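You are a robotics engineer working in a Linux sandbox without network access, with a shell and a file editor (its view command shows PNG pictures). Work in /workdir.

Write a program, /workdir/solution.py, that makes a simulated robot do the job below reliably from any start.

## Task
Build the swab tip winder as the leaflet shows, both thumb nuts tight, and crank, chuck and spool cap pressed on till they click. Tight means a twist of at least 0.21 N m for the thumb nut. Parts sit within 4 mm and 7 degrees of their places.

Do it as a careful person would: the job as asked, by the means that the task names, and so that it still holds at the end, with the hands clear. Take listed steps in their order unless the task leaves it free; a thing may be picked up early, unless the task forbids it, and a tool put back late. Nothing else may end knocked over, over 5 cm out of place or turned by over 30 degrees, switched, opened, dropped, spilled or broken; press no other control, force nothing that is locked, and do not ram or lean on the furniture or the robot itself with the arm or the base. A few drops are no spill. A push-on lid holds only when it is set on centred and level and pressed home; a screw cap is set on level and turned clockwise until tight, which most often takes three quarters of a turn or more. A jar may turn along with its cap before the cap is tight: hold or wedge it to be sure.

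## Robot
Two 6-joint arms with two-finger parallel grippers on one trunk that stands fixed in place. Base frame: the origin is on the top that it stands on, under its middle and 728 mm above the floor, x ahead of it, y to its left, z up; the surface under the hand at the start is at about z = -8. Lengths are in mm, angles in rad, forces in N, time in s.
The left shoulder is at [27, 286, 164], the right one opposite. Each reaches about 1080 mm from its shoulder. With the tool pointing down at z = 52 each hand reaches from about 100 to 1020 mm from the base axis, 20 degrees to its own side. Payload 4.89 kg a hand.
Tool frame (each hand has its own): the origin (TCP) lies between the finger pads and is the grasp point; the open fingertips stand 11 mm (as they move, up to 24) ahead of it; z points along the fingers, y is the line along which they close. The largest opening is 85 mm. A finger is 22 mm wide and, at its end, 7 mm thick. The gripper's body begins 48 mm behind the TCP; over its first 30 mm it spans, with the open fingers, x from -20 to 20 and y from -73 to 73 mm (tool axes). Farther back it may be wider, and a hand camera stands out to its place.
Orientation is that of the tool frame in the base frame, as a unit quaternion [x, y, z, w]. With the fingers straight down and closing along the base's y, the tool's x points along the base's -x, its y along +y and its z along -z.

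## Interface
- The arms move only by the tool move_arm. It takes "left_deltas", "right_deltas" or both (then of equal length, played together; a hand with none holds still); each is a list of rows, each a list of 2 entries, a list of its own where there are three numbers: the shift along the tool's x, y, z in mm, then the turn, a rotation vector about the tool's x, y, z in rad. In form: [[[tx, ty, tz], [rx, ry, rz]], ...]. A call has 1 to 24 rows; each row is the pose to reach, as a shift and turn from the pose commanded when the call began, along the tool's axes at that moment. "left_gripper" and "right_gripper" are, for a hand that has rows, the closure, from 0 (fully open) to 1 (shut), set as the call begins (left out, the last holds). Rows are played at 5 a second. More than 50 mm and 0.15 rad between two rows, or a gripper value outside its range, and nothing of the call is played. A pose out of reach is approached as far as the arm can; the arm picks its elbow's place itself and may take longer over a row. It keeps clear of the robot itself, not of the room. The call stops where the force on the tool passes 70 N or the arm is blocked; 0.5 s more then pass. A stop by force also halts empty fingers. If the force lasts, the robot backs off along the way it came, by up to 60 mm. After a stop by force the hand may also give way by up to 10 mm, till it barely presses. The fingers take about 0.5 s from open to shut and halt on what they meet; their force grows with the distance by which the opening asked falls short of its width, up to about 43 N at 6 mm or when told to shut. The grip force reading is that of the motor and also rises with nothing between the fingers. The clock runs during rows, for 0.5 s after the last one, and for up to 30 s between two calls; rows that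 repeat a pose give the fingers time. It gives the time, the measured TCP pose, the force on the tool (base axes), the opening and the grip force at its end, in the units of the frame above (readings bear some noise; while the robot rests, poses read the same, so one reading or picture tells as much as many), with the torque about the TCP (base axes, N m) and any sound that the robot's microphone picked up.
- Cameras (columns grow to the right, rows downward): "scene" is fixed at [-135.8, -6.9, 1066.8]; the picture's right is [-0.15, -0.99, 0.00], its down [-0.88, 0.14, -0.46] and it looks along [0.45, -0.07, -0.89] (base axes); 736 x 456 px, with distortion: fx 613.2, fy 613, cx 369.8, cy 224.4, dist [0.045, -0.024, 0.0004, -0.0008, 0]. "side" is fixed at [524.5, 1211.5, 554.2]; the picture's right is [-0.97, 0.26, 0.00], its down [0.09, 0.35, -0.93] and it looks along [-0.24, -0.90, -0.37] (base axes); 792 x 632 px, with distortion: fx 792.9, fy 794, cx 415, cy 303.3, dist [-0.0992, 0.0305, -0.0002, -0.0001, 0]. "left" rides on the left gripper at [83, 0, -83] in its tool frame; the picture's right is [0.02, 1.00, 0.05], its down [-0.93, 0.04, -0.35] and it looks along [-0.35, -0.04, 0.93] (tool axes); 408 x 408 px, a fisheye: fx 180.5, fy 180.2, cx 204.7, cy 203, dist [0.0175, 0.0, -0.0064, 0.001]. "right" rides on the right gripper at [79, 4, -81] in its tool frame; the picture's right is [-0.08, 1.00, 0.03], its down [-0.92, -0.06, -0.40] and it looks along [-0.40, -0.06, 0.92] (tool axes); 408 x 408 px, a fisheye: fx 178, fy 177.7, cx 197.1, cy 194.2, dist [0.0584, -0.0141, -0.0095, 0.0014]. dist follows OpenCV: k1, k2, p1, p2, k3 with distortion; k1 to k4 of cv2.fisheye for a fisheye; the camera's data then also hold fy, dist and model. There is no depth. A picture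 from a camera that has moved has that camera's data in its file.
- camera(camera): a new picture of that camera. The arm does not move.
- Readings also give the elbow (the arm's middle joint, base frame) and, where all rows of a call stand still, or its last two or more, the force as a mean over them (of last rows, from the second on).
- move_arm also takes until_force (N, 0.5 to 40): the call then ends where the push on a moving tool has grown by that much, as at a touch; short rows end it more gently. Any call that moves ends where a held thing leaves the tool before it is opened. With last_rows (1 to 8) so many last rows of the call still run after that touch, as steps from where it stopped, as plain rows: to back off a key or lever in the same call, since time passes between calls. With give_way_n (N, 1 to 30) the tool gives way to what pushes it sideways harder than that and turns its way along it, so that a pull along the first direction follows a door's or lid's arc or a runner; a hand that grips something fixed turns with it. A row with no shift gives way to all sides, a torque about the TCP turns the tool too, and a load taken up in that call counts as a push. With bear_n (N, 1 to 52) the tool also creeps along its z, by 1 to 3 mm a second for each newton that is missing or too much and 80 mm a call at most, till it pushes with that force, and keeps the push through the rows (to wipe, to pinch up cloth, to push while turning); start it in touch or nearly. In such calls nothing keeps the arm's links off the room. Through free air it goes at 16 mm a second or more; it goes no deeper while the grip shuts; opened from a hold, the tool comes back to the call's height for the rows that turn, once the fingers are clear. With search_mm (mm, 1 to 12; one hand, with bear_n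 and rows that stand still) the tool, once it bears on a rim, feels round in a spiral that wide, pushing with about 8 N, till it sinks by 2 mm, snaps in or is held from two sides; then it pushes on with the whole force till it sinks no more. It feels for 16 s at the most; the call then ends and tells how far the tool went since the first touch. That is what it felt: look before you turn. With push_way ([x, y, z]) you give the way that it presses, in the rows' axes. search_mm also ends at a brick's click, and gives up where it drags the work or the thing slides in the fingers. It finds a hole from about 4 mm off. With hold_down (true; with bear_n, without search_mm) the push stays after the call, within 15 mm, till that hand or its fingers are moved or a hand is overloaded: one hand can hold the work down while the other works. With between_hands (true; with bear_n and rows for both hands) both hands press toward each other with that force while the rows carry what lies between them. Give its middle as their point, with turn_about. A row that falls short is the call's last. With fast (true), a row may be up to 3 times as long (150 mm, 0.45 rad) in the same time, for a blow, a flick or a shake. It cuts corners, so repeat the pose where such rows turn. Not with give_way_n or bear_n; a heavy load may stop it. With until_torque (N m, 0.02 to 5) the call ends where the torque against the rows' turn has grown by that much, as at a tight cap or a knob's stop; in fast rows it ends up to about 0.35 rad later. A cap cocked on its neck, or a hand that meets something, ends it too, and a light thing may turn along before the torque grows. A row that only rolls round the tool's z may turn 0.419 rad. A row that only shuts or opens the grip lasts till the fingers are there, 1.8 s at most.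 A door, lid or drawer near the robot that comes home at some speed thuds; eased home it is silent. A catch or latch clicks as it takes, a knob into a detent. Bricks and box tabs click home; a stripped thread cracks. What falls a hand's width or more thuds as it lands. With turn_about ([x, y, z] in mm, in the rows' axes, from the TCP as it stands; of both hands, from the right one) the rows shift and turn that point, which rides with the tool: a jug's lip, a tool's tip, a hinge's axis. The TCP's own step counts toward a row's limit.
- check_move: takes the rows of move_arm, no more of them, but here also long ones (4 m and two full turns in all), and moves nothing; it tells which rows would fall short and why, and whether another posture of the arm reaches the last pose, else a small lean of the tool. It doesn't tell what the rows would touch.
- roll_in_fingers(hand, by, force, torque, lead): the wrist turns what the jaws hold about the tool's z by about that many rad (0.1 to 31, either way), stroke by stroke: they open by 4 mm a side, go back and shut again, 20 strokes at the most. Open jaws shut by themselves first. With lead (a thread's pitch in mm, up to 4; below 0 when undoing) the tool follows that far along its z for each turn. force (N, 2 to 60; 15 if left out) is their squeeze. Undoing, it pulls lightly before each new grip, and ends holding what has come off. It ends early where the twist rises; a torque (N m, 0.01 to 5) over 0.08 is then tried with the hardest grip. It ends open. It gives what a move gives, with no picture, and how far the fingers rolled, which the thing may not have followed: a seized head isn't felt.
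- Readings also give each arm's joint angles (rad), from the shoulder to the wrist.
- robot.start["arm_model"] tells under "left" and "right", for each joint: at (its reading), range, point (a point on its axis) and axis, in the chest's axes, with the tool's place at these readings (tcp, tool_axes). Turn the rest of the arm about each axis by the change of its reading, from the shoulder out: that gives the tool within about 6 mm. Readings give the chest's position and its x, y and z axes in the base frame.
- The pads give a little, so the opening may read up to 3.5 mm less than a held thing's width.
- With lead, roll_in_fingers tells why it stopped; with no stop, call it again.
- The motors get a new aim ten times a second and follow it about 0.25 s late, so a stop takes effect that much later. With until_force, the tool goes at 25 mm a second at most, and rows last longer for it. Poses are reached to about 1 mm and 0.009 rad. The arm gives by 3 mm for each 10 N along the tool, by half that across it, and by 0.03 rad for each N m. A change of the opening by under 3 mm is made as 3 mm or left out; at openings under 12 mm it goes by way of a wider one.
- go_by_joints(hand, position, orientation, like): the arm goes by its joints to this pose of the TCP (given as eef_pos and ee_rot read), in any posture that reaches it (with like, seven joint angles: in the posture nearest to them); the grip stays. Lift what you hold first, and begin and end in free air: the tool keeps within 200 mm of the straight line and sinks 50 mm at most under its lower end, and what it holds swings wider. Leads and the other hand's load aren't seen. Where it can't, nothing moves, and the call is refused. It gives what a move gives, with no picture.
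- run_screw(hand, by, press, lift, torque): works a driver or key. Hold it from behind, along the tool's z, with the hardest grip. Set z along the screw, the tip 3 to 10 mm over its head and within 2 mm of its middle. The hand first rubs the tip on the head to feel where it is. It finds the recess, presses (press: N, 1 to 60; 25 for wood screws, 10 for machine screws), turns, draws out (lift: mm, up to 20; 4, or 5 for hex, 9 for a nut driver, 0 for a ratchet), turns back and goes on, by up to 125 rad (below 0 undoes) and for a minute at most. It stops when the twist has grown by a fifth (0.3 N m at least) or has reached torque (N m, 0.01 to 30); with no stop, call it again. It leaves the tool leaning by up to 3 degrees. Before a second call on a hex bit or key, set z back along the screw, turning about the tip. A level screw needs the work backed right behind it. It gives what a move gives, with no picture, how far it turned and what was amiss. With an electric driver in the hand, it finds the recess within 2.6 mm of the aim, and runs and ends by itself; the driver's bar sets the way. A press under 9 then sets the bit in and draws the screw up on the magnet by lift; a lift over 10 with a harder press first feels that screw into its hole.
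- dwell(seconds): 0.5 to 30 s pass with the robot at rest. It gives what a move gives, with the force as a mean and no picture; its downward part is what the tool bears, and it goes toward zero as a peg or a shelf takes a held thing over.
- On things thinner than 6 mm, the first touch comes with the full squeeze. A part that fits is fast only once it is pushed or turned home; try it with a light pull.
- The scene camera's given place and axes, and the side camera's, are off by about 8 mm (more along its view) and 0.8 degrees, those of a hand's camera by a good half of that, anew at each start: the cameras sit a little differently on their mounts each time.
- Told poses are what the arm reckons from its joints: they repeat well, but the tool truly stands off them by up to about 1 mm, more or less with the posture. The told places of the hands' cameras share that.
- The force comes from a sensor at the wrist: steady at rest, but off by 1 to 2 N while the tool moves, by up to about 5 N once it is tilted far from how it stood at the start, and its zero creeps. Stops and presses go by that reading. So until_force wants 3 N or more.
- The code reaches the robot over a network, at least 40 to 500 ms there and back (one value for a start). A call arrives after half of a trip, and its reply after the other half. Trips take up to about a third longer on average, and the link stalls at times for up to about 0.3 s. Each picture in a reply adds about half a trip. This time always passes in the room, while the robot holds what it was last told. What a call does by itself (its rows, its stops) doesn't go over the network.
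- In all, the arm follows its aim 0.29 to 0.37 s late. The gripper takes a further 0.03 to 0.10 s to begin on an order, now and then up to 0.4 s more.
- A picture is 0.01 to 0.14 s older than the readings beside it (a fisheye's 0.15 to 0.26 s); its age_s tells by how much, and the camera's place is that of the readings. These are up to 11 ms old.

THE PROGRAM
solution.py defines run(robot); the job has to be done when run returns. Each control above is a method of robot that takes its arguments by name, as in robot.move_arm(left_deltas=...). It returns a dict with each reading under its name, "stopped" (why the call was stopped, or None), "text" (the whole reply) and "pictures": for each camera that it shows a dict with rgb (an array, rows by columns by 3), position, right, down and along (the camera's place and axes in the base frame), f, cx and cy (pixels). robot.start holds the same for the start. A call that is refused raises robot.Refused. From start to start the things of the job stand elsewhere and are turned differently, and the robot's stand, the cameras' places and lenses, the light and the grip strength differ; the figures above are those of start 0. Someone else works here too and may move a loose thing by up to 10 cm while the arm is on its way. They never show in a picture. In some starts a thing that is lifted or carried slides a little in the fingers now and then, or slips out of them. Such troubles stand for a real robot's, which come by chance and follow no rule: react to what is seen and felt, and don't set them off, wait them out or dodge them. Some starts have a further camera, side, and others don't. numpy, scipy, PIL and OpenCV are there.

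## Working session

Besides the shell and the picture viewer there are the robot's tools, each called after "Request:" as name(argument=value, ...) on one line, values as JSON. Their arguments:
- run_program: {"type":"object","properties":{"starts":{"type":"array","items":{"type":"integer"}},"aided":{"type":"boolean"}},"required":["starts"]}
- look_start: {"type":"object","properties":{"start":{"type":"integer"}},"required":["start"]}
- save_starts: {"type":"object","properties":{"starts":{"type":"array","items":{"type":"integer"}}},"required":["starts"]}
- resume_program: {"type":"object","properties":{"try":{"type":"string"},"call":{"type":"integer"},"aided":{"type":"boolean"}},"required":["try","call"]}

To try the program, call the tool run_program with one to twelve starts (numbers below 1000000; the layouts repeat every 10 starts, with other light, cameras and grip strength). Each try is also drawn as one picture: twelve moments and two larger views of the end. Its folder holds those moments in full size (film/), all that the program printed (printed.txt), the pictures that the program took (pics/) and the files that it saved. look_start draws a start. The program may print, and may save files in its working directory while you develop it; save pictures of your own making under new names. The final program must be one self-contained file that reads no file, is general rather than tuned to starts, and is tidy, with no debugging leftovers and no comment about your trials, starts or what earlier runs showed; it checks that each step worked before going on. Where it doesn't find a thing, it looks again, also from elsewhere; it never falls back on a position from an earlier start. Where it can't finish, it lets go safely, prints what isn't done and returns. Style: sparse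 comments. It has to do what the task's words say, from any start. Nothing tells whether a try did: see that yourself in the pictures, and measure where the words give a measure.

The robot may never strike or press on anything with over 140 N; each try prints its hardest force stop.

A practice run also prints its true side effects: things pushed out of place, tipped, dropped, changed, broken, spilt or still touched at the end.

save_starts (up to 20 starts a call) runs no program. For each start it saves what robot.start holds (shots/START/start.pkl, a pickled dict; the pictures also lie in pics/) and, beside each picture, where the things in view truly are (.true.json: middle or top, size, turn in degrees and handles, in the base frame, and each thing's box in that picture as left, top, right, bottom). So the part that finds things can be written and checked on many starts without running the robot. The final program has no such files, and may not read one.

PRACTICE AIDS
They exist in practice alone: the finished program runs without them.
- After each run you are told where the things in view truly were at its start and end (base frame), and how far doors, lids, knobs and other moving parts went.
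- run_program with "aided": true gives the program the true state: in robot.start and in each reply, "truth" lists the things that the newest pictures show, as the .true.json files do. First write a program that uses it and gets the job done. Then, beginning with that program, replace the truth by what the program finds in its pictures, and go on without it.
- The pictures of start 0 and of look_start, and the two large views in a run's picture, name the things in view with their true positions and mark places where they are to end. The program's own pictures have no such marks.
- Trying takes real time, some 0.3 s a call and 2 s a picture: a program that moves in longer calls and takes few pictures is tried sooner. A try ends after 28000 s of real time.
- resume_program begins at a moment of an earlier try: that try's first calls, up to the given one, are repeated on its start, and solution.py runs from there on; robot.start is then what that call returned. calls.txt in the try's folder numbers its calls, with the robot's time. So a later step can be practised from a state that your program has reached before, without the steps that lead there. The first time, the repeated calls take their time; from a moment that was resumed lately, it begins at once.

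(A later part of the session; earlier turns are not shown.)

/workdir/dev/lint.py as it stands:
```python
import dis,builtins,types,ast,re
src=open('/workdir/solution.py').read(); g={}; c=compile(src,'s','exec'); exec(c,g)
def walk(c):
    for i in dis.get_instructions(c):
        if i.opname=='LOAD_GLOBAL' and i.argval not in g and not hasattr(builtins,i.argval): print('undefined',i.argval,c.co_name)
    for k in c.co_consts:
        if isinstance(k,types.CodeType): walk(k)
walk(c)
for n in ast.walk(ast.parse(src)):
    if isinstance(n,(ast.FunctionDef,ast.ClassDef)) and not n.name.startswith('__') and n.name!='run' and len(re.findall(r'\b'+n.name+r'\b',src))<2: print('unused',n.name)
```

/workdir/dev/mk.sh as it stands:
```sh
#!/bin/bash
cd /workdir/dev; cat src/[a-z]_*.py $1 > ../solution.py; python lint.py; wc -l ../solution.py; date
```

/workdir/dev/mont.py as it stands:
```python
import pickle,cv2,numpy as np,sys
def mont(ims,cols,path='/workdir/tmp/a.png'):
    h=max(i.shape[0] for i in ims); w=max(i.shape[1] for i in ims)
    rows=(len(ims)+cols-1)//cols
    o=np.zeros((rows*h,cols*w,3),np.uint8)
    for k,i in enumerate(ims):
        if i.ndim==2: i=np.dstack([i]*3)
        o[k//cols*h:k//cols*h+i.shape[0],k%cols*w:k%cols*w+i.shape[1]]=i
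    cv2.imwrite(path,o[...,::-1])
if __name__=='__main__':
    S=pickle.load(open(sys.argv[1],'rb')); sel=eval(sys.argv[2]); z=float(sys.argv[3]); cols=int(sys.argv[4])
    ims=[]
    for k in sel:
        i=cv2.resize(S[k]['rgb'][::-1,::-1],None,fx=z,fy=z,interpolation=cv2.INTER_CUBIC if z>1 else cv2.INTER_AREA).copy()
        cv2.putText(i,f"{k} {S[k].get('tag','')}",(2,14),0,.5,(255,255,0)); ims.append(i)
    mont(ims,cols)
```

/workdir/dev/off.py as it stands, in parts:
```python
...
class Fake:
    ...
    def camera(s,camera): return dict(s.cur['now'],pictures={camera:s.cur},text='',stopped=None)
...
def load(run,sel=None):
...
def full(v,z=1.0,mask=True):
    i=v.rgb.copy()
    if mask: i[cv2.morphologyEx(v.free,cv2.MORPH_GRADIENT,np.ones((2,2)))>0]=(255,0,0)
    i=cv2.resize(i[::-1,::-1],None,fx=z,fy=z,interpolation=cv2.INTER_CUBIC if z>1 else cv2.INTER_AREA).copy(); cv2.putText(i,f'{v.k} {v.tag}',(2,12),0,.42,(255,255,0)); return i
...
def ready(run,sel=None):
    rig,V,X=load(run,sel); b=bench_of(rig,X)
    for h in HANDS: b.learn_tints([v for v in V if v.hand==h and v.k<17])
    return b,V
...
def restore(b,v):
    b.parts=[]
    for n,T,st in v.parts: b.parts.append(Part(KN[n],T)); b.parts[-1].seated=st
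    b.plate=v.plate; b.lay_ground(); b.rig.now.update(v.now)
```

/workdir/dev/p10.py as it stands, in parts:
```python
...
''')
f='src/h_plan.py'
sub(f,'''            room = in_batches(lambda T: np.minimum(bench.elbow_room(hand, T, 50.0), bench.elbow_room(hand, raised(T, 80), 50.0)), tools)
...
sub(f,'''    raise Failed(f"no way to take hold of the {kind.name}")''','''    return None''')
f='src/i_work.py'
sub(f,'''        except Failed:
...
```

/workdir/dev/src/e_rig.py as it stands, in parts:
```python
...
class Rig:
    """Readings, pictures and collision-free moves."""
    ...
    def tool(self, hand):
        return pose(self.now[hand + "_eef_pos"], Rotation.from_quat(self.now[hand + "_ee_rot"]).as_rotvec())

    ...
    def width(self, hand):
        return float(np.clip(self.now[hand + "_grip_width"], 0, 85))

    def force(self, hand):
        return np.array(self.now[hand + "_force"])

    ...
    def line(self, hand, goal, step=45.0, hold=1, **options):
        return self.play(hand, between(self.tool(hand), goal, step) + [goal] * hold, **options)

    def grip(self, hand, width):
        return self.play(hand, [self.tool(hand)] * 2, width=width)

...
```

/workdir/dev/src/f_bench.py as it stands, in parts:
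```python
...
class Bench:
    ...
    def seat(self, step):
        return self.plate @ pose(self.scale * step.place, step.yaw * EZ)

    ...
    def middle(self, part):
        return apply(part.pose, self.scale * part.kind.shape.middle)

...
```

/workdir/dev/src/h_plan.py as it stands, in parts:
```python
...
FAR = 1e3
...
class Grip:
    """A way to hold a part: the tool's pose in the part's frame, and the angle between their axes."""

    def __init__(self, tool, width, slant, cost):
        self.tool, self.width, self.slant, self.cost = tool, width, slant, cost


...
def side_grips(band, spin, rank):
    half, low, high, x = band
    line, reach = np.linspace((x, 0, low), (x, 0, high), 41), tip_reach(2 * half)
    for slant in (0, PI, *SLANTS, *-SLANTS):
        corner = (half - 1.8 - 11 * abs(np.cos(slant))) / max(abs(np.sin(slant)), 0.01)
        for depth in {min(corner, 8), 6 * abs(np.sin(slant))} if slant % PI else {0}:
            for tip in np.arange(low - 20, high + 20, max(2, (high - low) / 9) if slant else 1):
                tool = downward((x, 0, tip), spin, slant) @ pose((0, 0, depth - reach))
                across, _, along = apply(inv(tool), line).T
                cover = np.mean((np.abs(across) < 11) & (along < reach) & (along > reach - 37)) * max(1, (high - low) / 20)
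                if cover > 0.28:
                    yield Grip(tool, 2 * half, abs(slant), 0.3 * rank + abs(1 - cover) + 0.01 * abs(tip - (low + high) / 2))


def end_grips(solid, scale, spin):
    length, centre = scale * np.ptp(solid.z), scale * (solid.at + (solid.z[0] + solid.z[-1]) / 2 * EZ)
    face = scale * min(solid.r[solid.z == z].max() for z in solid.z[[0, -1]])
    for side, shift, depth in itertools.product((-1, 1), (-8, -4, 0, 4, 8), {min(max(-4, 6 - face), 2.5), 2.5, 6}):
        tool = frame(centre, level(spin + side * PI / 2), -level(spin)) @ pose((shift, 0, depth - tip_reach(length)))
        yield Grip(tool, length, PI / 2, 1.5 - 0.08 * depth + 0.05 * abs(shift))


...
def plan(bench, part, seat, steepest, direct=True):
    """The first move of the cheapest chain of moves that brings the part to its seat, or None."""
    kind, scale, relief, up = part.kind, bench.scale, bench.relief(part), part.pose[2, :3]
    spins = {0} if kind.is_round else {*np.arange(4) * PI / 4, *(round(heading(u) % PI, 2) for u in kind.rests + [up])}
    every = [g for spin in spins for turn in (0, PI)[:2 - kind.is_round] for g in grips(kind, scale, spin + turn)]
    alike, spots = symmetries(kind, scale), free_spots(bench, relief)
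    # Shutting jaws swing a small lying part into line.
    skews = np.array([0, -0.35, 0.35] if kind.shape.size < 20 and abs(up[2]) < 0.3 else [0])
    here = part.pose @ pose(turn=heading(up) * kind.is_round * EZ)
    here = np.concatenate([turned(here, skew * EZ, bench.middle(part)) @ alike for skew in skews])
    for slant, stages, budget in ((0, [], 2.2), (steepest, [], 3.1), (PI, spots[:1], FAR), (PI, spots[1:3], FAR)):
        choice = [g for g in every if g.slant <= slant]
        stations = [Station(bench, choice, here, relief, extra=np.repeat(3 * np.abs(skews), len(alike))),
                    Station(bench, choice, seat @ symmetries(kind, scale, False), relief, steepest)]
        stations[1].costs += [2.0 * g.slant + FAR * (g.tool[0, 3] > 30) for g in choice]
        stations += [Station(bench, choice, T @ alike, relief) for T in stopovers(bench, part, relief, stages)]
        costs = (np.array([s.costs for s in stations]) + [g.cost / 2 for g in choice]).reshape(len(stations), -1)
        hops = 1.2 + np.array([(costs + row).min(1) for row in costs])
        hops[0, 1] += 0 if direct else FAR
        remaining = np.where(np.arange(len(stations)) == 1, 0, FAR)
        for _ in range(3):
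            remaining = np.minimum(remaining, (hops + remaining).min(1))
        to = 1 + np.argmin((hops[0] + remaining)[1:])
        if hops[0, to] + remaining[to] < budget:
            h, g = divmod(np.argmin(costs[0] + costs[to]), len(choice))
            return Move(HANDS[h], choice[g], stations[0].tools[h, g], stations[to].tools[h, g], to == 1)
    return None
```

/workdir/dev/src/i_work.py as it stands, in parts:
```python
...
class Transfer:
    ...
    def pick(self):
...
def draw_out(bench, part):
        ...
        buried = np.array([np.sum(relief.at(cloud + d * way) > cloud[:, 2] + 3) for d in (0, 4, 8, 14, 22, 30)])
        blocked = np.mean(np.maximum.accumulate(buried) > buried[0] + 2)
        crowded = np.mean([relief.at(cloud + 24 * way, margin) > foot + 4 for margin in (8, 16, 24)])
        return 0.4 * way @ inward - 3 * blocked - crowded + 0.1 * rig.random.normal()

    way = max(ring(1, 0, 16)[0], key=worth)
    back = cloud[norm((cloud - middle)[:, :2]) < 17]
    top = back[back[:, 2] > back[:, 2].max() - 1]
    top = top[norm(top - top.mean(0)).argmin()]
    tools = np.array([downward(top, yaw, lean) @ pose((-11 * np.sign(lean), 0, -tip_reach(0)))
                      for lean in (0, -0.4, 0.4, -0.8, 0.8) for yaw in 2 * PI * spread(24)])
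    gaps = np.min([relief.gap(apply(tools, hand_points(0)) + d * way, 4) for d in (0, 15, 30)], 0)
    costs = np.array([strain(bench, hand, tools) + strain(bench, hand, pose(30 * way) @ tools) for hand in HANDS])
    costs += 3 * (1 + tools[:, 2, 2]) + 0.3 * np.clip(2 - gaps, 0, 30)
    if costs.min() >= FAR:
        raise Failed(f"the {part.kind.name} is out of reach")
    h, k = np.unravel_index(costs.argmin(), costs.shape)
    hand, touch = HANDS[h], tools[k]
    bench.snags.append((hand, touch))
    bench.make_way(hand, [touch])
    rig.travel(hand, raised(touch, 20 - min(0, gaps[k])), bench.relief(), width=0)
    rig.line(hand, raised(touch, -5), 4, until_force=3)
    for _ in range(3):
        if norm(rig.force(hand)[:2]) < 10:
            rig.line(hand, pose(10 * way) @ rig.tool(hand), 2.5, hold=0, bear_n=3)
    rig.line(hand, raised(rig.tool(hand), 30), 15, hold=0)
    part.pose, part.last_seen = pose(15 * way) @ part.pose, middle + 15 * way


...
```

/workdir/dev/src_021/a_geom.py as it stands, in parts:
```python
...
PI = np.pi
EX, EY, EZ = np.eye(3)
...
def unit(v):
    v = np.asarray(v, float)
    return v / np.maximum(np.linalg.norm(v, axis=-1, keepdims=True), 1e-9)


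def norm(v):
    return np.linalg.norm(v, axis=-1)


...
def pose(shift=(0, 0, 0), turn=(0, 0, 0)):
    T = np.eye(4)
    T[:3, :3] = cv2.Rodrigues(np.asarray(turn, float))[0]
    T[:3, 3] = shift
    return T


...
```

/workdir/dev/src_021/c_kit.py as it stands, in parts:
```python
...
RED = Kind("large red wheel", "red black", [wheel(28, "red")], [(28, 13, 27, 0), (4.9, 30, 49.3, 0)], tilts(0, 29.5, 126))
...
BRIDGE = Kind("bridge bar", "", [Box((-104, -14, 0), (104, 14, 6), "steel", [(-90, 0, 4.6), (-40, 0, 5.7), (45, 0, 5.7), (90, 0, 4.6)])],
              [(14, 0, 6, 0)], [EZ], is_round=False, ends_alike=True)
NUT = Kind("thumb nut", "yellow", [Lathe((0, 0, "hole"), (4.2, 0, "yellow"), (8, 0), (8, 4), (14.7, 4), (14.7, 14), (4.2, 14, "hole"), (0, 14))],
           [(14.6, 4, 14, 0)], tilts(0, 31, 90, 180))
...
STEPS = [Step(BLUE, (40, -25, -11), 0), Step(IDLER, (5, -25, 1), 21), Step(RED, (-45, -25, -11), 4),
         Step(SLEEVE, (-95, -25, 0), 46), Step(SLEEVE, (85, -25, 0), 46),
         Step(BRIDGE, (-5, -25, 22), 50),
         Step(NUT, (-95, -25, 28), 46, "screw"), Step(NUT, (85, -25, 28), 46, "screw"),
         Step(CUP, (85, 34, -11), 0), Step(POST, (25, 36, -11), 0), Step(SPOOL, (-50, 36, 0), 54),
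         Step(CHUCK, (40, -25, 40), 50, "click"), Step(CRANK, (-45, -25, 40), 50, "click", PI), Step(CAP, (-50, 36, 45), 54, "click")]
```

```bash
cd /workdir/dev; cat w.sh; cat k4.py; cat dbg.py | head -120
```

```text
#!/bin/bash
awk -v a=$2 -v b=$3 '{n=substr($1,2)+0} n>=a&&n<=b' /workdir/runs/$(printf %03d ${1%_*})_start${1#*_}/log.txt | uniq | sed 's/the \(left\|right\) tool went since the first touch/went/; s/stopped in row/row/; s/ hand)/)/; s/  */ /g; s/it sank and bears again, or is held from two sides/sank/; s/move_arm //; s/the arm would meet/meet/' | cut -c1-${4:-170}; echo
from off import *
b,V=ready((21,44),lambda k,s:k<17 or k==85); restore(b,V[-1]); p=[p for p in b.parts if p.kind is BRIDGE][0]
print(p.pose); print(plan(b,p,b.seat(STEPS[5]),1.0))
b.make_way=lambda *a:None; b.rig.travel=lambda h,T,*a,**k:print(h,T); b.rig.line=lambda *a,**k:None
m=b.middle(p); draw_out(b,p); print(p.last_seen-m)
for lean in (-.4,.4):
    T=downward((0,0,0),0,lean)@pose((-11*np.sign(lean),0,-tip_reach(0))); P=apply(T,hand_points(0)); print(P[P[:,2].argmin()])

import pickle, time, traceback
cv2.setNumThreads(1)
_SHOTS = []; _LOG = []; WALL = {}; T0 = time.time(); _G = {}; _FILE = []
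np.set_printoptions(precision=1, suppress=True, linewidth=200)
def log(*a, show=False):
    r = _G.get('rig'); line = f"#{getattr(r, 'ncall', 0)} t={r.now['time_s']:.0f} " + ' '.join(f'{x:.2f}' if isinstance(x, (float, np.floating)) else str(x) for x in a)
    open('log.txt', 'a').write(line + '\n')
    if show: _G['n'] = _G.get('n', 0) + 1; _G['n'] < 7 and print(line[:130])
def wrap(a): return (a + PI) % (2 * PI) - PI
def _short(k): return {RED: 'red', BLUE: 'blue', IDLER: 'idler'}.get(k, k.name.split()[-1])
_call = Rig.call
def _logged(self, name, **a):
    _G['rig'] = self
    if self.now['time_s'] > _G.get('t0', 0) + 1000: raise SystemError('step too long')
    t0 = time.time(); o = _call(self, name, **a); WALL[name] = WALL.get(name, 0) + np.array([1, time.time() - t0])
    self.ncall = getattr(self, 'ncall', 2) + 1
    extra = [l for l in o['text'].split('\n') if not l.startswith(('time_s', 'left_', 'right_', 'chest', 'left joints', 'right joints', 'every row', 'pictures', 'head pan', 'taken', 'truth', 'stops so far'))]
    if extra or o['stopped']:
        txt = ' | '.join(e.split('; the commanded')[0].replace('the force on the tool changed by as much as was asked', 'touch').replace('out of reach, approached as far as the arm can', 'OOR') for e in extra)
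        log('   ', name, *(f'{k}={v:.3g}' for k, v in a.items() if isinstance(v, (int, float))), '|', txt[:400], show=any(w in txt for w in ('OOR', 'blocked', '70 N', 'crack')))
        if 'short by' in txt: log('      Q', [np.round(self.joints(h), 3).tolist() for h in HANDS])
    if name == 'camera':
        h = a['camera']; p = dict(o['pictures'][h]); b = _G.get('bench')
        p.update(hand=h, truth=o.get('truth'), tag=f"#{self.ncall} " + _G.get('tag', ''), now={k: v for k, v in self.now.items() if k.startswith(('left_', 'right_'))}, bench=self.bench)
        if h in HANDS: p.update(told=self.mounts[h].told, fix=self.mounts[h].fix)
        if b: p.update(parts=[(q.kind.name, q.pose, q.seated) for q in b.parts], plate=b.plate)
        pickle.dump(p, _FILE[0]); _SHOTS.append(dict(truth=p['truth']))
    return o
Rig.call = _logged
def _true(kind, T):
    b = _G['bench']; mid = apply(T, b.scale * kind.shape.middle)
    c = [t for t in _SHOTS[-1]['truth'] or [] if t['name'] == kind.name]
    s = f"{_short(kind)} at {mid} tilt {np.degrees(angle(T[:3, 2], EZ)):.0f}"
    if c:
        t = min(c, key=lambda t: norm(t['centre'] - mid)); s += f" TRUE d={t['centre'] - mid} tilt {t['tilt']}"
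    return s + f" [shot {len(_SHOTS) - 1}]"
def _wrap(owner, name, after=None, before=None, tag=False):
    f = owner[name] if isinstance(owner, dict) else getattr(owner, name)
    def g(*a, **k):
        old = _G.get('tag', '')
        if tag: _G['tag'] = _G.get('kind', '') + ' ' + name
        if before: before(*a, **k)
        try: r = f(*a, **k)
        except Failed as e:
            if not getattr(e, 'told', 0): e.told = 1; log('  FAILED in', name, ':', e, show=True)
            raise
        finally: _G['tag'] = old
        if after: after(r, *a, **k)
        return r
    if isinstance(owner, dict): owner[name] = g
    else: setattr(owner, name, g)
G_ = globals()
_wrap(Bench, 'calibrate', lambda r, b: (_G.update(bench=b), log('calibrated', len(r), round(b.scale * 1000), b.plate[:3, 3])), tag=True)
_wrap(Bench, 'survey', lambda r, b, *a: log('survey', len(r), show=bool(a)), tag=True)
_wrap(Bench, 'regain_plate', lambda r, b: log('REGAIN plate', b.plate[:3, 3], show=True), tag=True)
_wrap(Rig, 'travel')
_wrap(Bench, 'track_plate', lambda r, b, v: log('  plate', r, (b.plate - _G['p0'])[:2, 3], round(np.degrees(wrap(heading(b.plate[:3, 0]) - heading(_G['p0'][:3, 0]))), 2), _G['share']), lambda b, v: _G.update(p0=b.plate))
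_wrap(G_, 'fit_edges', lambda r, *a, **k: _G.update(share=r[2]))
_wrap(G_, 'appraise', lambda r, *a, **k: _G.setdefault('sures', []).append(int(100 * r[1])))
_wrap(G_, 'hunt', lambda r, b, v, k, *a: log('  hunt', _true(k, r[0]) if r[0] is not None else _short(k) + ' NONE', r[1], show=r[0] is None))
_wrap(Scene, 'refit', lambda r, *a: _G.update(sure=r[2]))
_wrap(Stock, 'inspect', lambda r, s, p: log('  inspect', len(r), _G.get('sure', 0), _true(p.kind, p.pose), show=not r), tag=True)
_wrap(Stock, 'lose', lambda r, s, p: log('  LOSE', _short(p.kind), p.last_seen, _G['tag'], show='check' in _G['tag']))
_wrap(Stock, 'check_round', tag=True); _wrap(Stock, 'locate', tag=True)
_wrap(G_, 'plan', lambda m, b, p, *a: log('  plan NONE', _short(p.kind), show=True) if m is None else log('  plan', m.hand, 'slant', round(np.degrees(m.grip.slant)), 'w', round(m.grip.width), 'final' if m.final else 'stage', 'room', b.elbow_room(m.hand, [m.pick, m.place], 50.0)))
_wrap(G_, 'draw_out', lambda r, b, p: log('  draw_out', _true(p.kind, p.pose), show=True))
def _held(t):
    c = t.held @ t.move.grip.tool; pads = (tip_reach(t.width) - 8) * EZ
    return f"held {apply(c, pads) - pads} {np.degrees(rotvec(c))} w {t.rig.width(t.hand) - t.width:.1f} " + _true(t.kind, t.tool @ t.held)
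_wrap(Transfer, 'pick', lambda r, t, *a: log('  pick', _G['sures'][-1:], _held(t)), tag=True)
_wrap(Transfer, 'watch', lambda r, t: log('  watch', r, _G['sures'][-7:], _held(t)), tag=True)
for n_ in ('sink', 'press', 'tighten'):
    _wrap(Transfer, n_, lambda r, t, *a, n_=n_, **k: log('  ' + n_, *a, (t.tool - t.goal)[:3, 3], 'F', t.rig.force(t.hand)))
_wrap(Transfer, 'let_go', None, lambda t: log('  let_go', (t.tool - t.goal)[:3, 3], 'F', t.rig.force(t.hand)))
_wrap(Transfer, 'set_aside', None, lambda t: log('  set_aside'))
_wrap(G_, 'confirm', lambda r, b, p, s, h: log('  confirm', r, _G.get('sure', 0), np.array(misfit(b, p, s)) * (1, 1, 57.3), _true(p.kind, p.pose), show=not r), tag=True)
_wrap(G_, 'install', lambda r, *a: _G.update(done=_G.get('done', 0) + 1), lambda st, s: (_G.update(kind=_short(s.kind), t0=st.bench.rig.now['time_s']), log('==', s.kind.name)))
_run = run
def run(robot):
    _FILE.append(open('shots.pkl', 'wb'))
    try: _run(robot)
    except SystemError as e: print(e, _G.get('kind'))
    except Exception: print(traceback.format_exc()[-900:])
    finally:
        print('done', _G.get('done', 0), 'sim', round(_G['rig'].now['time_s']), 'wall', round(time.time() - T0), 'cpu', round(time.process_time()), 'MB', __import__('resource').getrusage(0).ru_maxrss // 1024)
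        _FILE[0].close(); pickle.dump(dict(scale=_G['bench'].scale if 'bench' in _G else 1), open('extra.pkl', 'wb'))
```

```bash
cd /workdir/runs; for s in 50 65 51; do echo "== $s"; grep -n "draw_out\|DRAW" 023_start$s/printed.txt | cut -c1-160 | head -8; done; ls 023_start65 | head -20
```

```text
== 50
1:#178 t=271   draw_out blue at [232.1 194.6  15.4] tilt 90 TRUE d=[-15.1   2.4  -0.4] tilt 90 [shot 41]
2:#488 t=802   draw_out bar at [328.3 304.7   6.1] tilt 0 TRUE d=[-8.3 12.3 -0.1] tilt 0 [shot 103]
3:#507 t=835   draw_out bar at [328.4 304.8   6.1] tilt 0 TRUE d=[-8.4 12.2 -0.1] tilt 0 [shot 105]
4:#526 t=871   draw_out bar at [328.5 304.5   6.4] tilt 0 TRUE d=[-8.5 12.5 -0.4] tilt 0 [shot 107]
5:#545 t=903   draw_out bar at [328.5 304.8   6. ] tilt 0 TRUE d=[-8.5 12.2 -0. ] tilt 0 [shot 109]
6:#566 t=941   draw_out bar at [328.4 304.8   6.1] tilt 0 TRUE d=[-8.4 12.2 -0.1] tilt 0 [shot 111]
== 65
1:#640 t=1080   draw_out nut at [146.9   3.2   9.3] tilt 16 TRUE d=[12.1 -8.2 -0.3] tilt 14 [shot 134]
2:#667 t=1141   draw_out nut at [150.6   7.6   7.4] tilt 0 TRUE d=[  8.4 -12.6   0.6] tilt 0 [shot 138]
3:#688 t=1195   draw_out nut at [146.2   3.3   7.3] tilt 0 TRUE d=[12.8 -8.3  0.7] tilt 0 [shot 140]
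4:#707 t=1231   draw_out nut at [143.8  -1.7   7.6] tilt 0 TRUE d=[15.2 -3.3  0.4] tilt 0 [shot 142]
5:#728 t=1283   draw_out nut at [144.4  -1.8   7.5] tilt 0 TRUE d=[14.6 -3.2  0.5] tilt 0 [shot 144]
6:#745 t=1329   draw_out nut at [146.7   3.7   7.5] tilt 0 TRUE d=[12.3 -8.7  0.5] tilt 0 [shot 146]
== 51
1:#414 t=884   FAILED in draw_out : the large red wheel is out of reach
2:#440 t=969   draw_out red at [ 29.2 294.6  12. ] tilt 122 TRUE d=[ 2.8 14.4 -1. ] tilt 126 [shot 91]
4:#486 t=1119   draw_out red at [ 35.2 294.3  12.3] tilt 122 TRUE d=[-3.2 14.7 -1.3] tilt 126 [shot 99]
5:#507 t=1185   draw_out red at [ 40.8 297.1  10.5] tilt 123 TRUE d=[-8.8 11.9  0.5] tilt 126 [shot 103]
6:#523 t=1214   FAILED in draw_out : the large red wheel is out of reach
calls.txt
extra.pkl
film
film.png
log.txt
pics
printed.txt
shots.pkl
solution.py
```

```bash
cd /workdir/dev; cat off.py; ./w.sh 23_50 470 530 170; ./w.sh 23_65 620 710 170
```

```text
import glob,pickle,sys,time
for f in sorted(glob.glob('/workdir/dev/src/[a-z]_*.py')): exec(compile(open(f).read(),f,'exec'))
from mont import mont
np.set_printoptions(precision=2, suppress=True, linewidth=160)
class Fake:
    class Refused(Exception): pass
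    def __init__(s,S): s.start=pickle.load(open('/workdir/shots/0/start.pkl','rb'))
    def camera(s,camera): return dict(s.cur['now'],pictures={camera:s.cur},text='',stopped=None)
def shots(d):
    f=open(d+'/shots.pkl','rb'); S=[]
    while f.peek(1): S.append(pickle.load(f))
    return S[0] if isinstance(S[0],list) else S
def load(run,sel=None):
    d=glob.glob(f'/workdir/runs/{run[0]:03d}_start{run[1]}' if isinstance(run,tuple) else f'/workdir/runs/{run:03d}_*')[0]
    S=shots(d); X=pickle.load(open(d+'/extra.pkl','rb'))
    fk=Fake(S); rig=Rig(fk); V=[]
    for h in HANDS:
        ss=[s for s in S if s['hand']==h]
        if ss: rig.mounts[h].told=ss[-1]['told']; rig.mounts[h].count=10**6; rig.mounts[h].fix=ss[-1]['fix']
    for k,s in enumerate(S):
        if s['hand'] not in HANDS or (sel and not sel(k,s)): continue
        fk.cur=s; v=rig.look(s['hand']); v.tag=s['tag']; v.truth=s['truth']; v.k=k; v.now=s['now']; v.parts=s.get('parts'); v.plate=s.get('plate'); V.append(v)
    rig.bench=S[-1]['bench']
    return rig,V,X
def crop(v,c,half,n=300,pts=None,gamma=.75,text=None):
    c=np.asarray(c,float); a=unit(c-v.eye); r=unit(np.cross(a,EZ)); d=np.cross(a,r)
    u,w=np.meshgrid(np.linspace(-half,half,n),np.linspace(-half,half,n))
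    i=sample(v.rgb,v.project(c+u[...,None]*r+w[...,None]*d),cv2.INTER_CUBIC)
    i=(255*(i/255)**gamma).astype(np.uint8)
    if pts is not None and len(pts):
        fr=sample(v.free,v.project(pts))>.99
        q=pts-v.eye; q=q/(q@a)[:,None]*norm(c-v.eye)
        for x,y,f in zip((q@r/half+1)/2*(n-1),(q@d/half+1)/2*(n-1),fr): cv2.circle(i,(int(x*16),int(y*16)),11,(0,255,0) if f else (255,0,255),-1,cv2.LINE_AA,4)
    if text: cv2.putText(i,text,(2,12),0,.42,(0,0,0),3); cv2.putText(i,text,(2,12),0,.42,(255,255,0))
    return i
def over(v,shape,T,s,n=300,text=None,half=None):
    M=scaled(T,s)
    return crop(v,apply(M,shape.middle),half or norm(shape.hull-shape.middle).max()+6,n,apply(M,shape.edges(apply(inv(M),v.eye))[0]),text=text)
def full(v,z=1.0,mask=True):
    i=v.rgb.copy()
    if mask: i[cv2.morphologyEx(v.free,cv2.MORPH_GRADIENT,np.ones((2,2)))>0]=(255,0,0)
    i=cv2.resize(i[::-1,::-1],None,fx=z,fy=z,interpolation=cv2.INTER_CUBIC if z>1 else cv2.INTER_AREA).copy(); cv2.putText(i,f'{v.k} {v.tag}',(2,12),0,.42,(255,255,0)); return i
import json
def truth_of(st):
    out={}
    for i in (st%10,st%10+10):
        for f in glob.glob(f'/workdir/shots/{i}/pics/*.true.json'):
            for t in json.load(open(f))['things']:
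                if max(t.get('size',[999]))<215: out[(t['name'],tuple(t['centre']))]=t
    return list(out.values())

def bench_of(rig,X):
    b=Bench(rig); b.scale=X['scale']; b.plate=rig.bench; b.parks={h:[q for q in PARKS if rig.arm_gap(h,q)[0]>3] for h in HANDS}; b.lay_ground(); return b
SETS=[(8,k) for k in (1,7,8,9)]+[(12,k) for k in (0,3,4,5,6,10,12,13,15,16)]
KN={s.kind.name:s.kind for s in STEPS}
def gt(run): return [Part(KN[n],T) for n,T in pickle.load(open(f'/workdir/dev/gt/{run[0]}_{run[1]}.pkl','rb'))]
def ready(run,sel=None):
    rig,V,X=load(run,sel); b=bench_of(rig,X)
    for h in HANDS: b.learn_tints([v for v in V if v.hand==h and v.k<17])
    return b,V
def err(b,p,T):
    k=p.kind; c=apply(p.pose,b.scale*k.shape.middle); a=np.degrees(angle(T[:3,2],p.pose[:3,2]))
    if k.ends_alike: a=min(a,180-a)
    if not k.is_round: a=max(a,np.degrees(angle(T[:3,0],p.pose[:3,0])))
    return norm(apply(T,b.scale*k.shape.middle)-c),a
def short(k): return {RED:'red',BLUE:'blue',IDLER:'idler'}.get(k,k.name.split()[-1])

def restore(b,v):
    b.parts=[]
    for n,T,st in v.parts: b.parts.append(Part(KN[n],T)); b.parts[-1].seated=st
    b.plate=v.plate; b.lay_ground(); b.rig.now.update(v.now)
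#473 t=772 hunt bar at [319.6 317. 6.5] tilt 0 TRUE d=[ 0.4 -0. -0.5] tilt 0 [shot 101] 0.68
#481 t=788 inspect 2 0.68 bar at [320. 317.2 6.1] tilt 0 TRUE d=[-0. -0.2 -0.1] tilt 0 [shot 103]
#481 t=788 plan NONE bar
#484 t=796 until_force=3 | row 8 (left): touch
#488 t=802 draw_out bar at [328.3 304.7 6.1] tilt 0 TRUE d=[-8.3 12.3 -0.1] tilt 0 [shot 103]
#496 t=814 inspect 2 0.62 bar at [320.1 317.3 6.1] tilt 0 TRUE d=[-0.1 -0.3 -0.1] tilt 0 [shot 105]
#496 t=814 plan NONE bar
#503 t=830 until_force=3 | row 8 (right): touch
#507 t=835 draw_out bar at [328.4 304.8 6.1] tilt 0 TRUE d=[-8.4 12.2 -0.1] tilt 0 [shot 105]
#519 t=856 inspect 2 0.62 bar at [320.1 317. 6.4] tilt 0 TRUE d=[-0.1 0. -0.4] tilt 0 [shot 107]
#519 t=856 plan NONE bar
#522 t=865 until_force=3 | row 8 (left): touch
#526 t=871 draw_out bar at [328.5 304.5 6.4] tilt 0 TRUE d=[-8.5 12.5 -0.4] tilt 0 [shot 107]

#629 t=1042 inspect 4 0.81 nut at [159.4 -5.1 9.3] tilt 16 TRUE d=[-0.4 0.1 -0.3] tilt 14 [shot 134]
#629 t=1042 plan NONE nut
#640 t=1080 draw_out nut at [146.9 3.2 9.3] tilt 16 TRUE d=[12.1 -8.2 -0.3] tilt 14 [shot 134]
#656 t=1103 inspect 4 0.56 nut at [159. -4.9 7.4] tilt 0 TRUE d=[ 0. -0.1 0.6] tilt 0 [shot 138]
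#656 t=1103 plan NONE nut
#663 t=1134 until_force=3 | row 8 (right): touch
#667 t=1141 draw_out nut at [150.6 7.6 7.4] tilt 0 TRUE d=[ 8.4 -12.6 0.6] tilt 0 [shot 138]
#681 t=1167 inspect 2 0.71 nut at [158.6 -5. 7.3] tilt 0 TRUE d=[0.4 0. 0.7] tilt 0 [shot 140]
#681 t=1167 plan NONE nut
#684 t=1189 until_force=3 | row 8 (left): touch
#688 t=1195 draw_out nut at [146.2 3.3 7.3] tilt 0 TRUE d=[12.8 -8.3 0.7] tilt 0 [shot 140]
#696 t=1209 inspect 2 0.70 nut at [158.5 -4.7 7.6] tilt 0 TRUE d=[ 0.5 -0.3 0.4] tilt 0 [shot 142]
#703 t=1225 until_force=3 | row 8 (right): touch
#707 t=1231 draw_out nut at [143.8 -1.7 7.6] tilt 0 TRUE d=[15.2 -3.3 0.4] tilt 0 [shot 142]
```

```bash
cd /workdir/dev; export OMP_NUM_THREADS=1 OPENBLAS_NUM_THREADS=1; cat mont.py; cat > k5.py <<'E'
from off import *
ims=[]
for run,ks in (((23,50),(102,103,105)),((23,65),(136,138,140)),((23,51),(90,91,99))):
    rig,V,X=load(run,lambda k,s:k in ks)
    ims+=[full(v,1.0,False) for v in V]
from PIL import Image
rows=[np.hstack(ims[i:i+3]) for i in range(0,9,3)]
Image.fromarray(np.vstack(rows)).save('/workdir/dev/k5.png')
E
python k5.py
```

```text
import pickle,cv2,numpy as np,sys
def mont(ims,cols,path='/workdir/tmp/a.png'):
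    h=max(i.shape[0] for i in ims); w=max(i.shape[1] for i in ims)
    rows=(len(ims)+cols-1)//cols
    o=np.zeros((rows*h,cols*w,3),np.uint8)
    for k,i in enumerate(ims):
        if i.ndim==2: i=np.dstack([i]*3)
        o[k//cols*h:k//cols*h+i.shape[0],k%cols*w:k%cols*w+i.shape[1]]=i
    cv2.imwrite(path,o[...,::-1])
if __name__=='__main__':
    S=pickle.load(open(sys.argv[1],'rb')); sel=eval(sys.argv[2]); z=float(sys.argv[3]); cols=int(sys.argv[4])
    ims=[]
    for k in sel:
        i=cv2.resize(S[k]['rgb'][::-1,::-1],None,fx=z,fy=z,interpolation=cv2.INTER_CUBIC if z>1 else cv2.INTER_AREA).copy()
        cv2.putText(i,f"{k} {S[k].get('tag','')}",(2,14),0,.5,(255,255,0)); ims.append(i)
    mont(ims,cols)Traceback (most recent call last):
  File "/workdir/dev/k5.py", line 4, in <module>
    rig,V,X=load(run,lambda k,s:k in ks)
            ~~~~^^^^^^^^^^^^^^^^^^^^^^^^
  File "/workdir/dev/off.py", line 16, in load
    fk=Fake(S); rig=Rig(fk); V=[]
                    ~~~^^^^
  File "/workdir/dev/src/e_rig.py", line 94, in __init__
    self.mounts = {h: Mount(inv(self.tool(h)) @ camera_frame(robot.camera(camera=h)["pictures"][h])) for h in HANDS}
                                                             ~~~~~~~~~~~~^^^^^^^^^^
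  File "/workdir/dev/off.py", line 8, in camera
    def camera(s,camera): return dict(s.cur['now'],pictures={camera:s.cur},text='',stopped=None)
                                      ^^^^^
AttributeError: 'Fake' object has no attribute 'cur'
```

View /workdir/dev/k5.png

```text
The path /workdir/dev/k5.png does not exist. Please provide a valid path.
```

```bash
cd /workdir/dev; export OMP_NUM_THREADS=1 OPENBLAS_NUM_THREADS=1; sed -i "s/    def camera(s,camera): return dict(s.cur/    def camera(s,camera): return s.start if not hasattr(s,'cur') else dict(s.cur/" off.py; python k5.py
```

```text
(no output)
```

View /workdir/dev/k5.png

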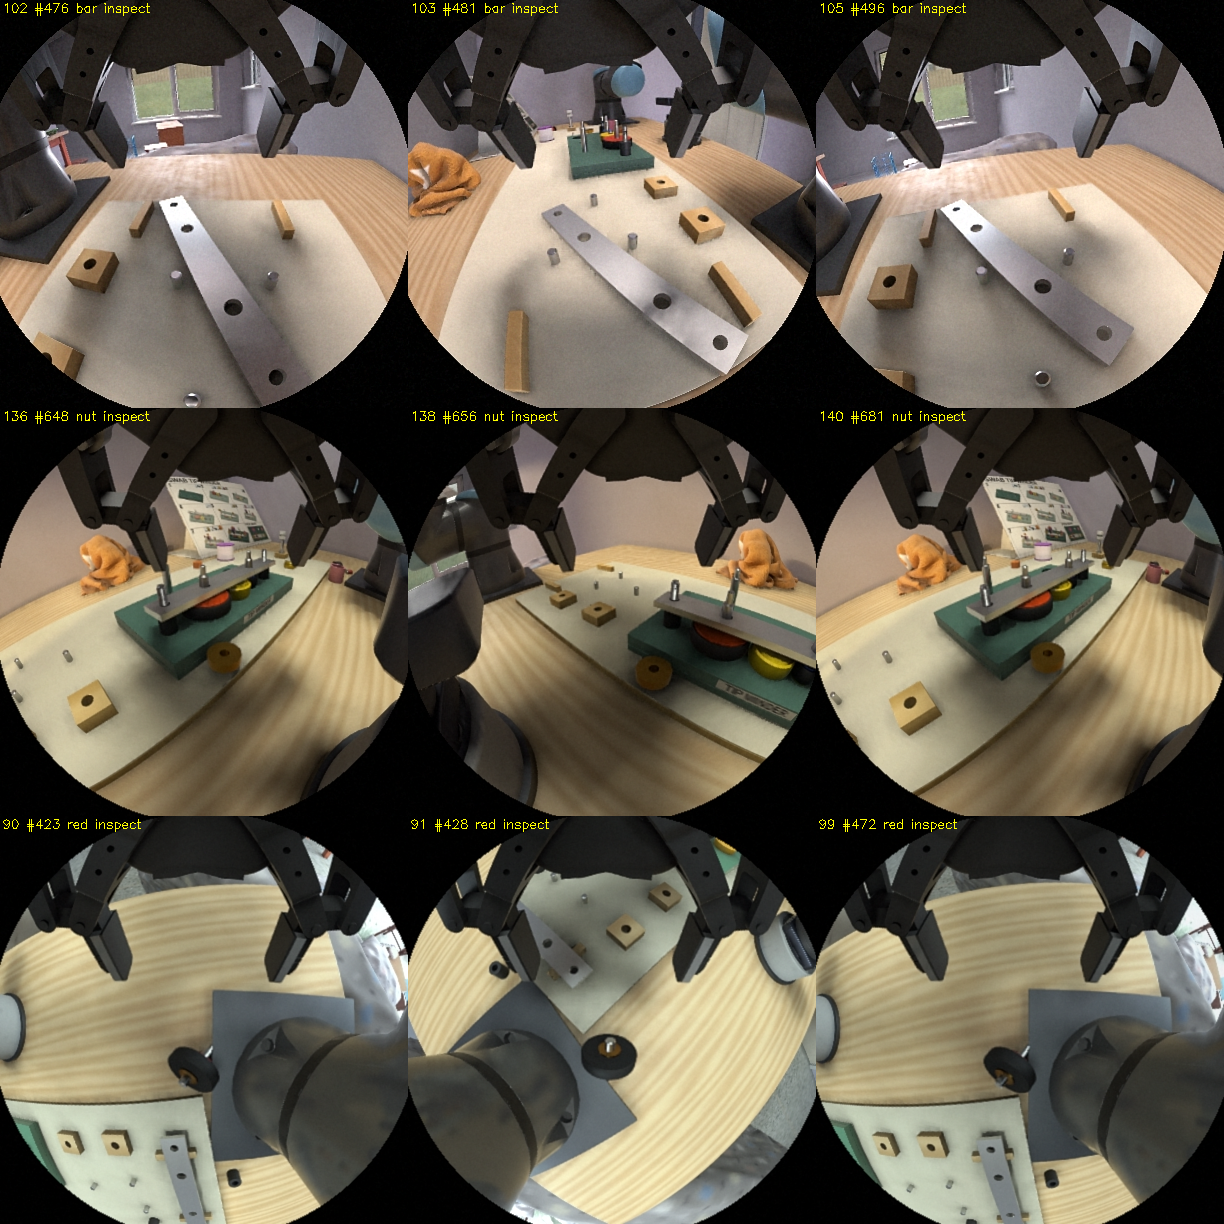

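```bash
cd /workdir/dev; sed -n 660,668p ../runs/023_start65/calls.txt; cat > e11.py <<'E'

np.set_printoptions(precision=1, suppress=True, linewidth=200)
def run(robot):
    rig = Rig(robot); h = 'right'
    def tell(tag):
        o = robot.camera(camera='scene'); o2 = robot.camera(camera=h)
        print(tag, rig.tool(h)[:3, 3], 'F', rig.force(h), [t['centre'] for t in (o2.get('truth') or []) + (o.get('truth') or []) if t['name'] == 'thumb nut' and abs(t['centre'][1]) < 100][:1])
    print(rig.tool(h), rig.width(h)); tell('start')
    T0 = rig.tool(h); way = unit((-0.2, 1, 0))
    for bear in (3, 6, 10, 15):
        for k in range(2):
            r = rig.line(h, pose(5 * way) @ rig.tool(h), 2.5, hold=0, bear_n=bear); tell(f'bear {bear}')
        way = -way
        for k in range(2):
            r = rig.line(h, pose(5 * way) @ rig.tool(h), 2.5, hold=0, bear_n=bear); tell(f'back {bear}')
        way = -way
E
./mk.sh e11.py
```

```text
660 1128.1 s move_arm
661 1128.3 s check_move
662 1131.8 s move_arm
663 1134.0 s move_arm
664 1135.8 s move_arm
665 1137.7 s move_arm
666 1139.3 s move_arm
667 1140.7 s move_arm
668 1141.1 s check_move
1881 ../solution.py
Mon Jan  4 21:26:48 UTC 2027
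```

Request:
resume_program(try="023_start65", call=663, aided=true)

```text
start 65: the program ran to its end; ended at 1169 s after 52 calls; force stops 0; side effects: winder nut right is still touched; picture: runs/025_start65/film.png
truly, at the start (base frame, mm): large red wheel middle [175.0, 103.0, 32.0], turned 156.0 degrees; yellow idler wheel middle [350.0, -41.0, 9.0], turned 74.0 degrees; small blue wheel middle [75.0, 60.0, 19.0], turned 92.0 degrees; spacer sleeve middle [242.0, 344.0, 0.0], turned -16.0 degrees; spacer sleeve middle [78.0, 212.0, 0.0], turned -39.0 degrees; bridge bar middle [225.0, 259.0, 15.0], turned -166.0 degrees; cotton spool middle [427.0, -232.0, 21.0], turned 170.0 degrees; guide post middle [347.0, -360.0, 38.0], turned -79.0 degrees; wetting cup middle [184.0, -335.0, 7.0], turned -24.0 degrees; thumb nut middle [284.0, -330.0, 8.0], turned 105.0 degrees; thumb nut middle [136.0, -232.0, -3.0], turned 163.0 degrees; hand crank middle [197.0, -434.0, -1.0], turned -34.0 degrees; brass chuck middle [272.0, -282.0, 10.0], turned -167.0 degrees; orange spool cap middle [414.0, -141.0, 8.0], turned 45.0 degrees; tip winder leaflet middle [631.0, -397.0, 123.0], turned -80.0 degrees; small orange t-shirt middle [577.0, 29.0, 22.0], its own corners (two of the hem, then the upper outer ends) [[500.0, 7.0, -8.0], [569.0, 31.0, -8.0], [644.0, -59.0, -9.0], [508.0, 93.0, -9.0]], the middle of its top edge [664.0, 22.0, -5.0], 21% lying open
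truly, at the end (base frame, mm): large red wheel middle [214.0, -27.0, 40.0], turned -19.0 degrees; yellow idler wheel middle [224.0, -72.0, 29.0], turned -133.0 degrees; small blue wheel middle [230.0, -104.0, 40.0], turned -75.0 degrees; spacer sleeve middle [237.0, -145.0, 32.0], turned 105.0 degrees; spacer sleeve middle [205.0, 19.0, 32.0], turned -148.0 degrees; bridge bar middle [222.0, -63.0, 45.0], turned -79.0 degrees; cotton spool middle [427.0, -232.0, 21.0], turned 170.0 degrees; guide post middle [347.0, -360.0, 38.0], turned -79.0 degrees; wetting cup middle [184.0, -335.0, 7.0], turned -24.0 degrees; thumb nut middle [284.0, -330.0, 8.0], turned 105.0 degrees; thumb nut middle [159.0, -7.0, 8.0], turned 103.0 degrees; hand crank middle [197.0, -434.0, -1.0], turned -34.0 degrees; brass chuck middle [272.0, -283.0, 10.0], turned -75.0 degrees; orange spool cap middle [414.0, -141.0, 8.0], turned 45.0 degrees; winder base middle [245.0, -63.0, 37.0], turned -79.0 degrees; cream assembly board middle [287.0, -59.0, 2.0], turned -79.0 degrees
[[  0.9   0.4  -0.4 159.2]
 [  0.4  -0.9  -0.1  -5.9]
 [ -0.4  -0.   -0.9  40.8]
 [  0.    0.    0.    1. ]] 0.0
start [159.2  -5.9  40.8] F [0.3 0.2 0.7] [[159.0, -5.0, 8.0]]
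bear 3 [158.1  -1.1  40.8] F [ 0.8 -0.8  4.3] [[159.0, -4.0, 9.0]]
bear 3 [156.9   4.1  40.7] F [0.  0.1 3.2] [[158.0, -2.0, 10.0]]
back 3 [158.2  -0.7  40.7] F [0.3 0.4 0.7] [[159.0, -5.0, 8.0]]
back 3 [159.   -5.   40.6] F [-0.4  1.8  2.3] [[159.0, -5.0, 8.0]]
bear 6 [157.8  -1.4  40.7] F [ 0.3 -0.6  7.5] [[159.0, -4.0, 9.0]]
bear 6 [156.8   3.8  40.5] F [-0.4 -0.9  6.2] [[158.0, -2.0, 10.0]]
back 6 [157.8  -0.5  40.6] F [0.7 1.  7.2] [[159.0, -5.0, 8.0]]
back 6 [159.   -4.4  40.7] F [-0.5  4.6  5.9] [[159.0, -5.0, 8.0]]
bear 10 [158.1  -1.7  40.8] F [ 0.3 -1.5 14.9] [[159.0, -4.0, 9.0]]
bear 10 [156.2   3.5  40.5] F [-0.9 -0.7  9. ] [[158.0, -2.0, 10.0]]
back 10 [157.5   0.1  40.5] F [0.4 2.8 9.6] [[159.0, -4.0, 9.0]]
back 10 [158.6  -3.8  40.5] F [-1.1  5.9  8.4] [[159.0, -7.0, 8.0]]
bear 15 [157.   -1.   40.5] F [ 0.4  0.9 15.1] [[158.0, -5.0, 9.0]]
bear 15 [155.1   3.1  40. ] F [-2.9 -1.8 16.3] [[157.0, -3.0, 10.0]]
back 15 [157.1  -0.   40.2] F [ 0.   0.9 15.9] [[159.0, -5.0, 9.0]]
back 15 [158.6  -3.4  40.6] F [-1.8  7.3 14. ] [[159.0, -7.0, 8.0]]
```

```bash
cd /workdir/dev; export OMP_NUM_THREADS=1 OPENBLAS_NUM_THREADS=1; cp -r src src_024; python - <<'E'
import re
def sub(f,a,b):
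    s=open('src/'+f).read(); assert s.count(a)==1,(f,a,s.count(a)); open('src/'+f,'w').write(s.replace(a,b))
sub('h_plan.py','''    """A way to hold a part: the tool's pose in the part's frame, and the angle between their axes."""

    def __init__(self, tool, width, slant, cost):
        self.tool, self.width, self.slant, self.cost = tool, width, slant, cost
''','''    """A way to hold a part: the tool's pose in the part's frame and the angle between their axes; only a central one can fit it."""

    def __init__(self, tool, width, slant, cost, central):
        self.tool, self.width, self.slant, self.cost, self.central = tool, width, slant, cost, central
''')
sub('h_plan.py','''        for depth in {min(corner, 8), 6 * abs(np.sin(slant))} if slant % PI else {0}:
''','''        for shift, depth in {(0, min(corner, 8)), (0, 6 * abs(np.sin(slant)))} if slant % PI else ((0, 0), (-7, 0), (7, 0)):
''')
sub('h_plan.py','''@ pose((0, 0, depth - reach))''','''@ pose((shift, 0, depth - reach))''')
sub('h_plan.py','''                    yield Grip(tool, 2 * half, abs(slant), 0.3 * rank + abs(1 - cover) + 0.01 * abs(tip - (low + high) / 2))
''','''                    cost = 0.3 * rank + abs(1 - cover) + 0.01 * abs(tip - (low + high) / 2) + 0.08 * abs(shift)
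                    yield Grip(tool, 2 * half, abs(slant), cost, abs(x) < 30 and not shift)
''')
sub('h_plan.py','''1.5 - 0.08 * depth + 0.05 * abs(shift))''','''1.5 - 0.08 * depth + 0.05 * abs(shift), False)''')
sub('h_plan.py','''if g.slant <= slant]''','''if g.slant <= slant and (g.central or stages)]''')
sub('h_plan.py','''[2.0 * g.slant + FAR * (g.tool[0, 3] > 30) for g in choice]''','''[2.0 * g.slant if g.central else FAR for g in choice]''')
sub('c_kit.py','''[(14, 0, 6, 0)], [EZ]''','''[(14, 0, 6, x) for x in (0, 22, -22, 50, -50)], [EZ]''')
sub('i_work.py','''norm(top - top.mean(0)).argmin()''','''norm(top - top.mean(0) + 8 * way).argmin()''')
sub('i_work.py','''hold=0, bear_n=3)''','''hold=0, bear_n=5)''')
E
cat > k6.py <<'E'
from off import *
for run,k,kind,step in (((23,50),103,BRIDGE,5),((23,65),134,NUT,6),((23,65),140,NUT,6),((23,65),142,NUT,6),((21,44),85,BRIDGE,5),((23,51),92,RED,2)):
    b,V=ready(run,lambda j,s:j<17 or j==k+1); restore(b,V[-1]); seat=b.seat(STEPS[step])
    p=min([p for p in b.parts if p.kind is kind and not p.seated],key=lambda p:norm(p.pose[:3,3]-seat[:3,3]))
    t=time.time(); m=plan(b,p,seat,1.0 if kind is not NUT else 0)
    print(run,b.middle(p),m and (m.hand,m.final,m.grip.slant,m.grip.tool[:3,3],m.grip.central,m.pick[:3,2]),round(time.time()-t,1))
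E
python k6.py; cat t9.py
```

```text
(23, 50) [328.34 304.71   6.07] ('right', np.False_, 0, array([47.74,  0.  , 25.99]), np.False_, array([ 0.,  0., -1.])) 14.0
(23, 65) [146.94   3.19   9.33] ('left', np.False_, np.float64(0.3490658503988659), array([-6.77,  0.  , 28.31]), True, array([-0.13,  0.11, -0.99])) 7.5
(23, 65) [146.16   3.32   7.29] ('left', np.True_, 0, array([ 0.  ,  0.  , 27.68]), True, array([ 0.,  0., -1.])) 0.2
(23, 65) [143.83  -1.74   7.62] ('left', np.True_, 0, array([ 0.  ,  0.  , 27.68]), True, array([ 0.,  0., -1.])) 0.2
(21, 44) [361.26 304.52  13.75] None 15.7
(23, 51) [ 29.24 294.55  12.  ] None 95.8
from off import *
def chain_of(b,p,st):
    kind,fit=st.kind,st.fit; S=b.seat(st); r=short(kind)
    for _ in range(5):
        try: m=plan(b,p,S,0.01 if fit!='slide' else 1.0)
        except Failed as e: r+=' FAIL'; break
        r+=f" {m.hand[0]}{round(np.degrees(m.grip.slant))}{'e'*int(abs(m.grip.tool[2,1])>.9)}/{b.elbow_room(m.hand,[m.pick],50)[0]:.0f}"
        p.pose=m.place@inv(m.grip.tool)
        if m.final: break
    else: r+=' LOOP'
    p.pose=S; p.seated=True; return r
if __name__=='__main__':
  for run in [(8,1),(8,7),(8,8),(8,9),(12,0),(12,3),(12,4),(12,5),(12,6),(12,12)][int(sys.argv[1])::2]:
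    b,A=ready(run,lambda k,s:k<17); b.parts=gt(run); rep=[]; t0=time.time()
    for st in STEPS:
        rep.append(chain_of(b,[p for p in b.parts if p.kind is st.kind and not p.seated][0],st))
    print(run,f'{time.time()-t0:.0f}s','; '.join(rep),flush=True)
```

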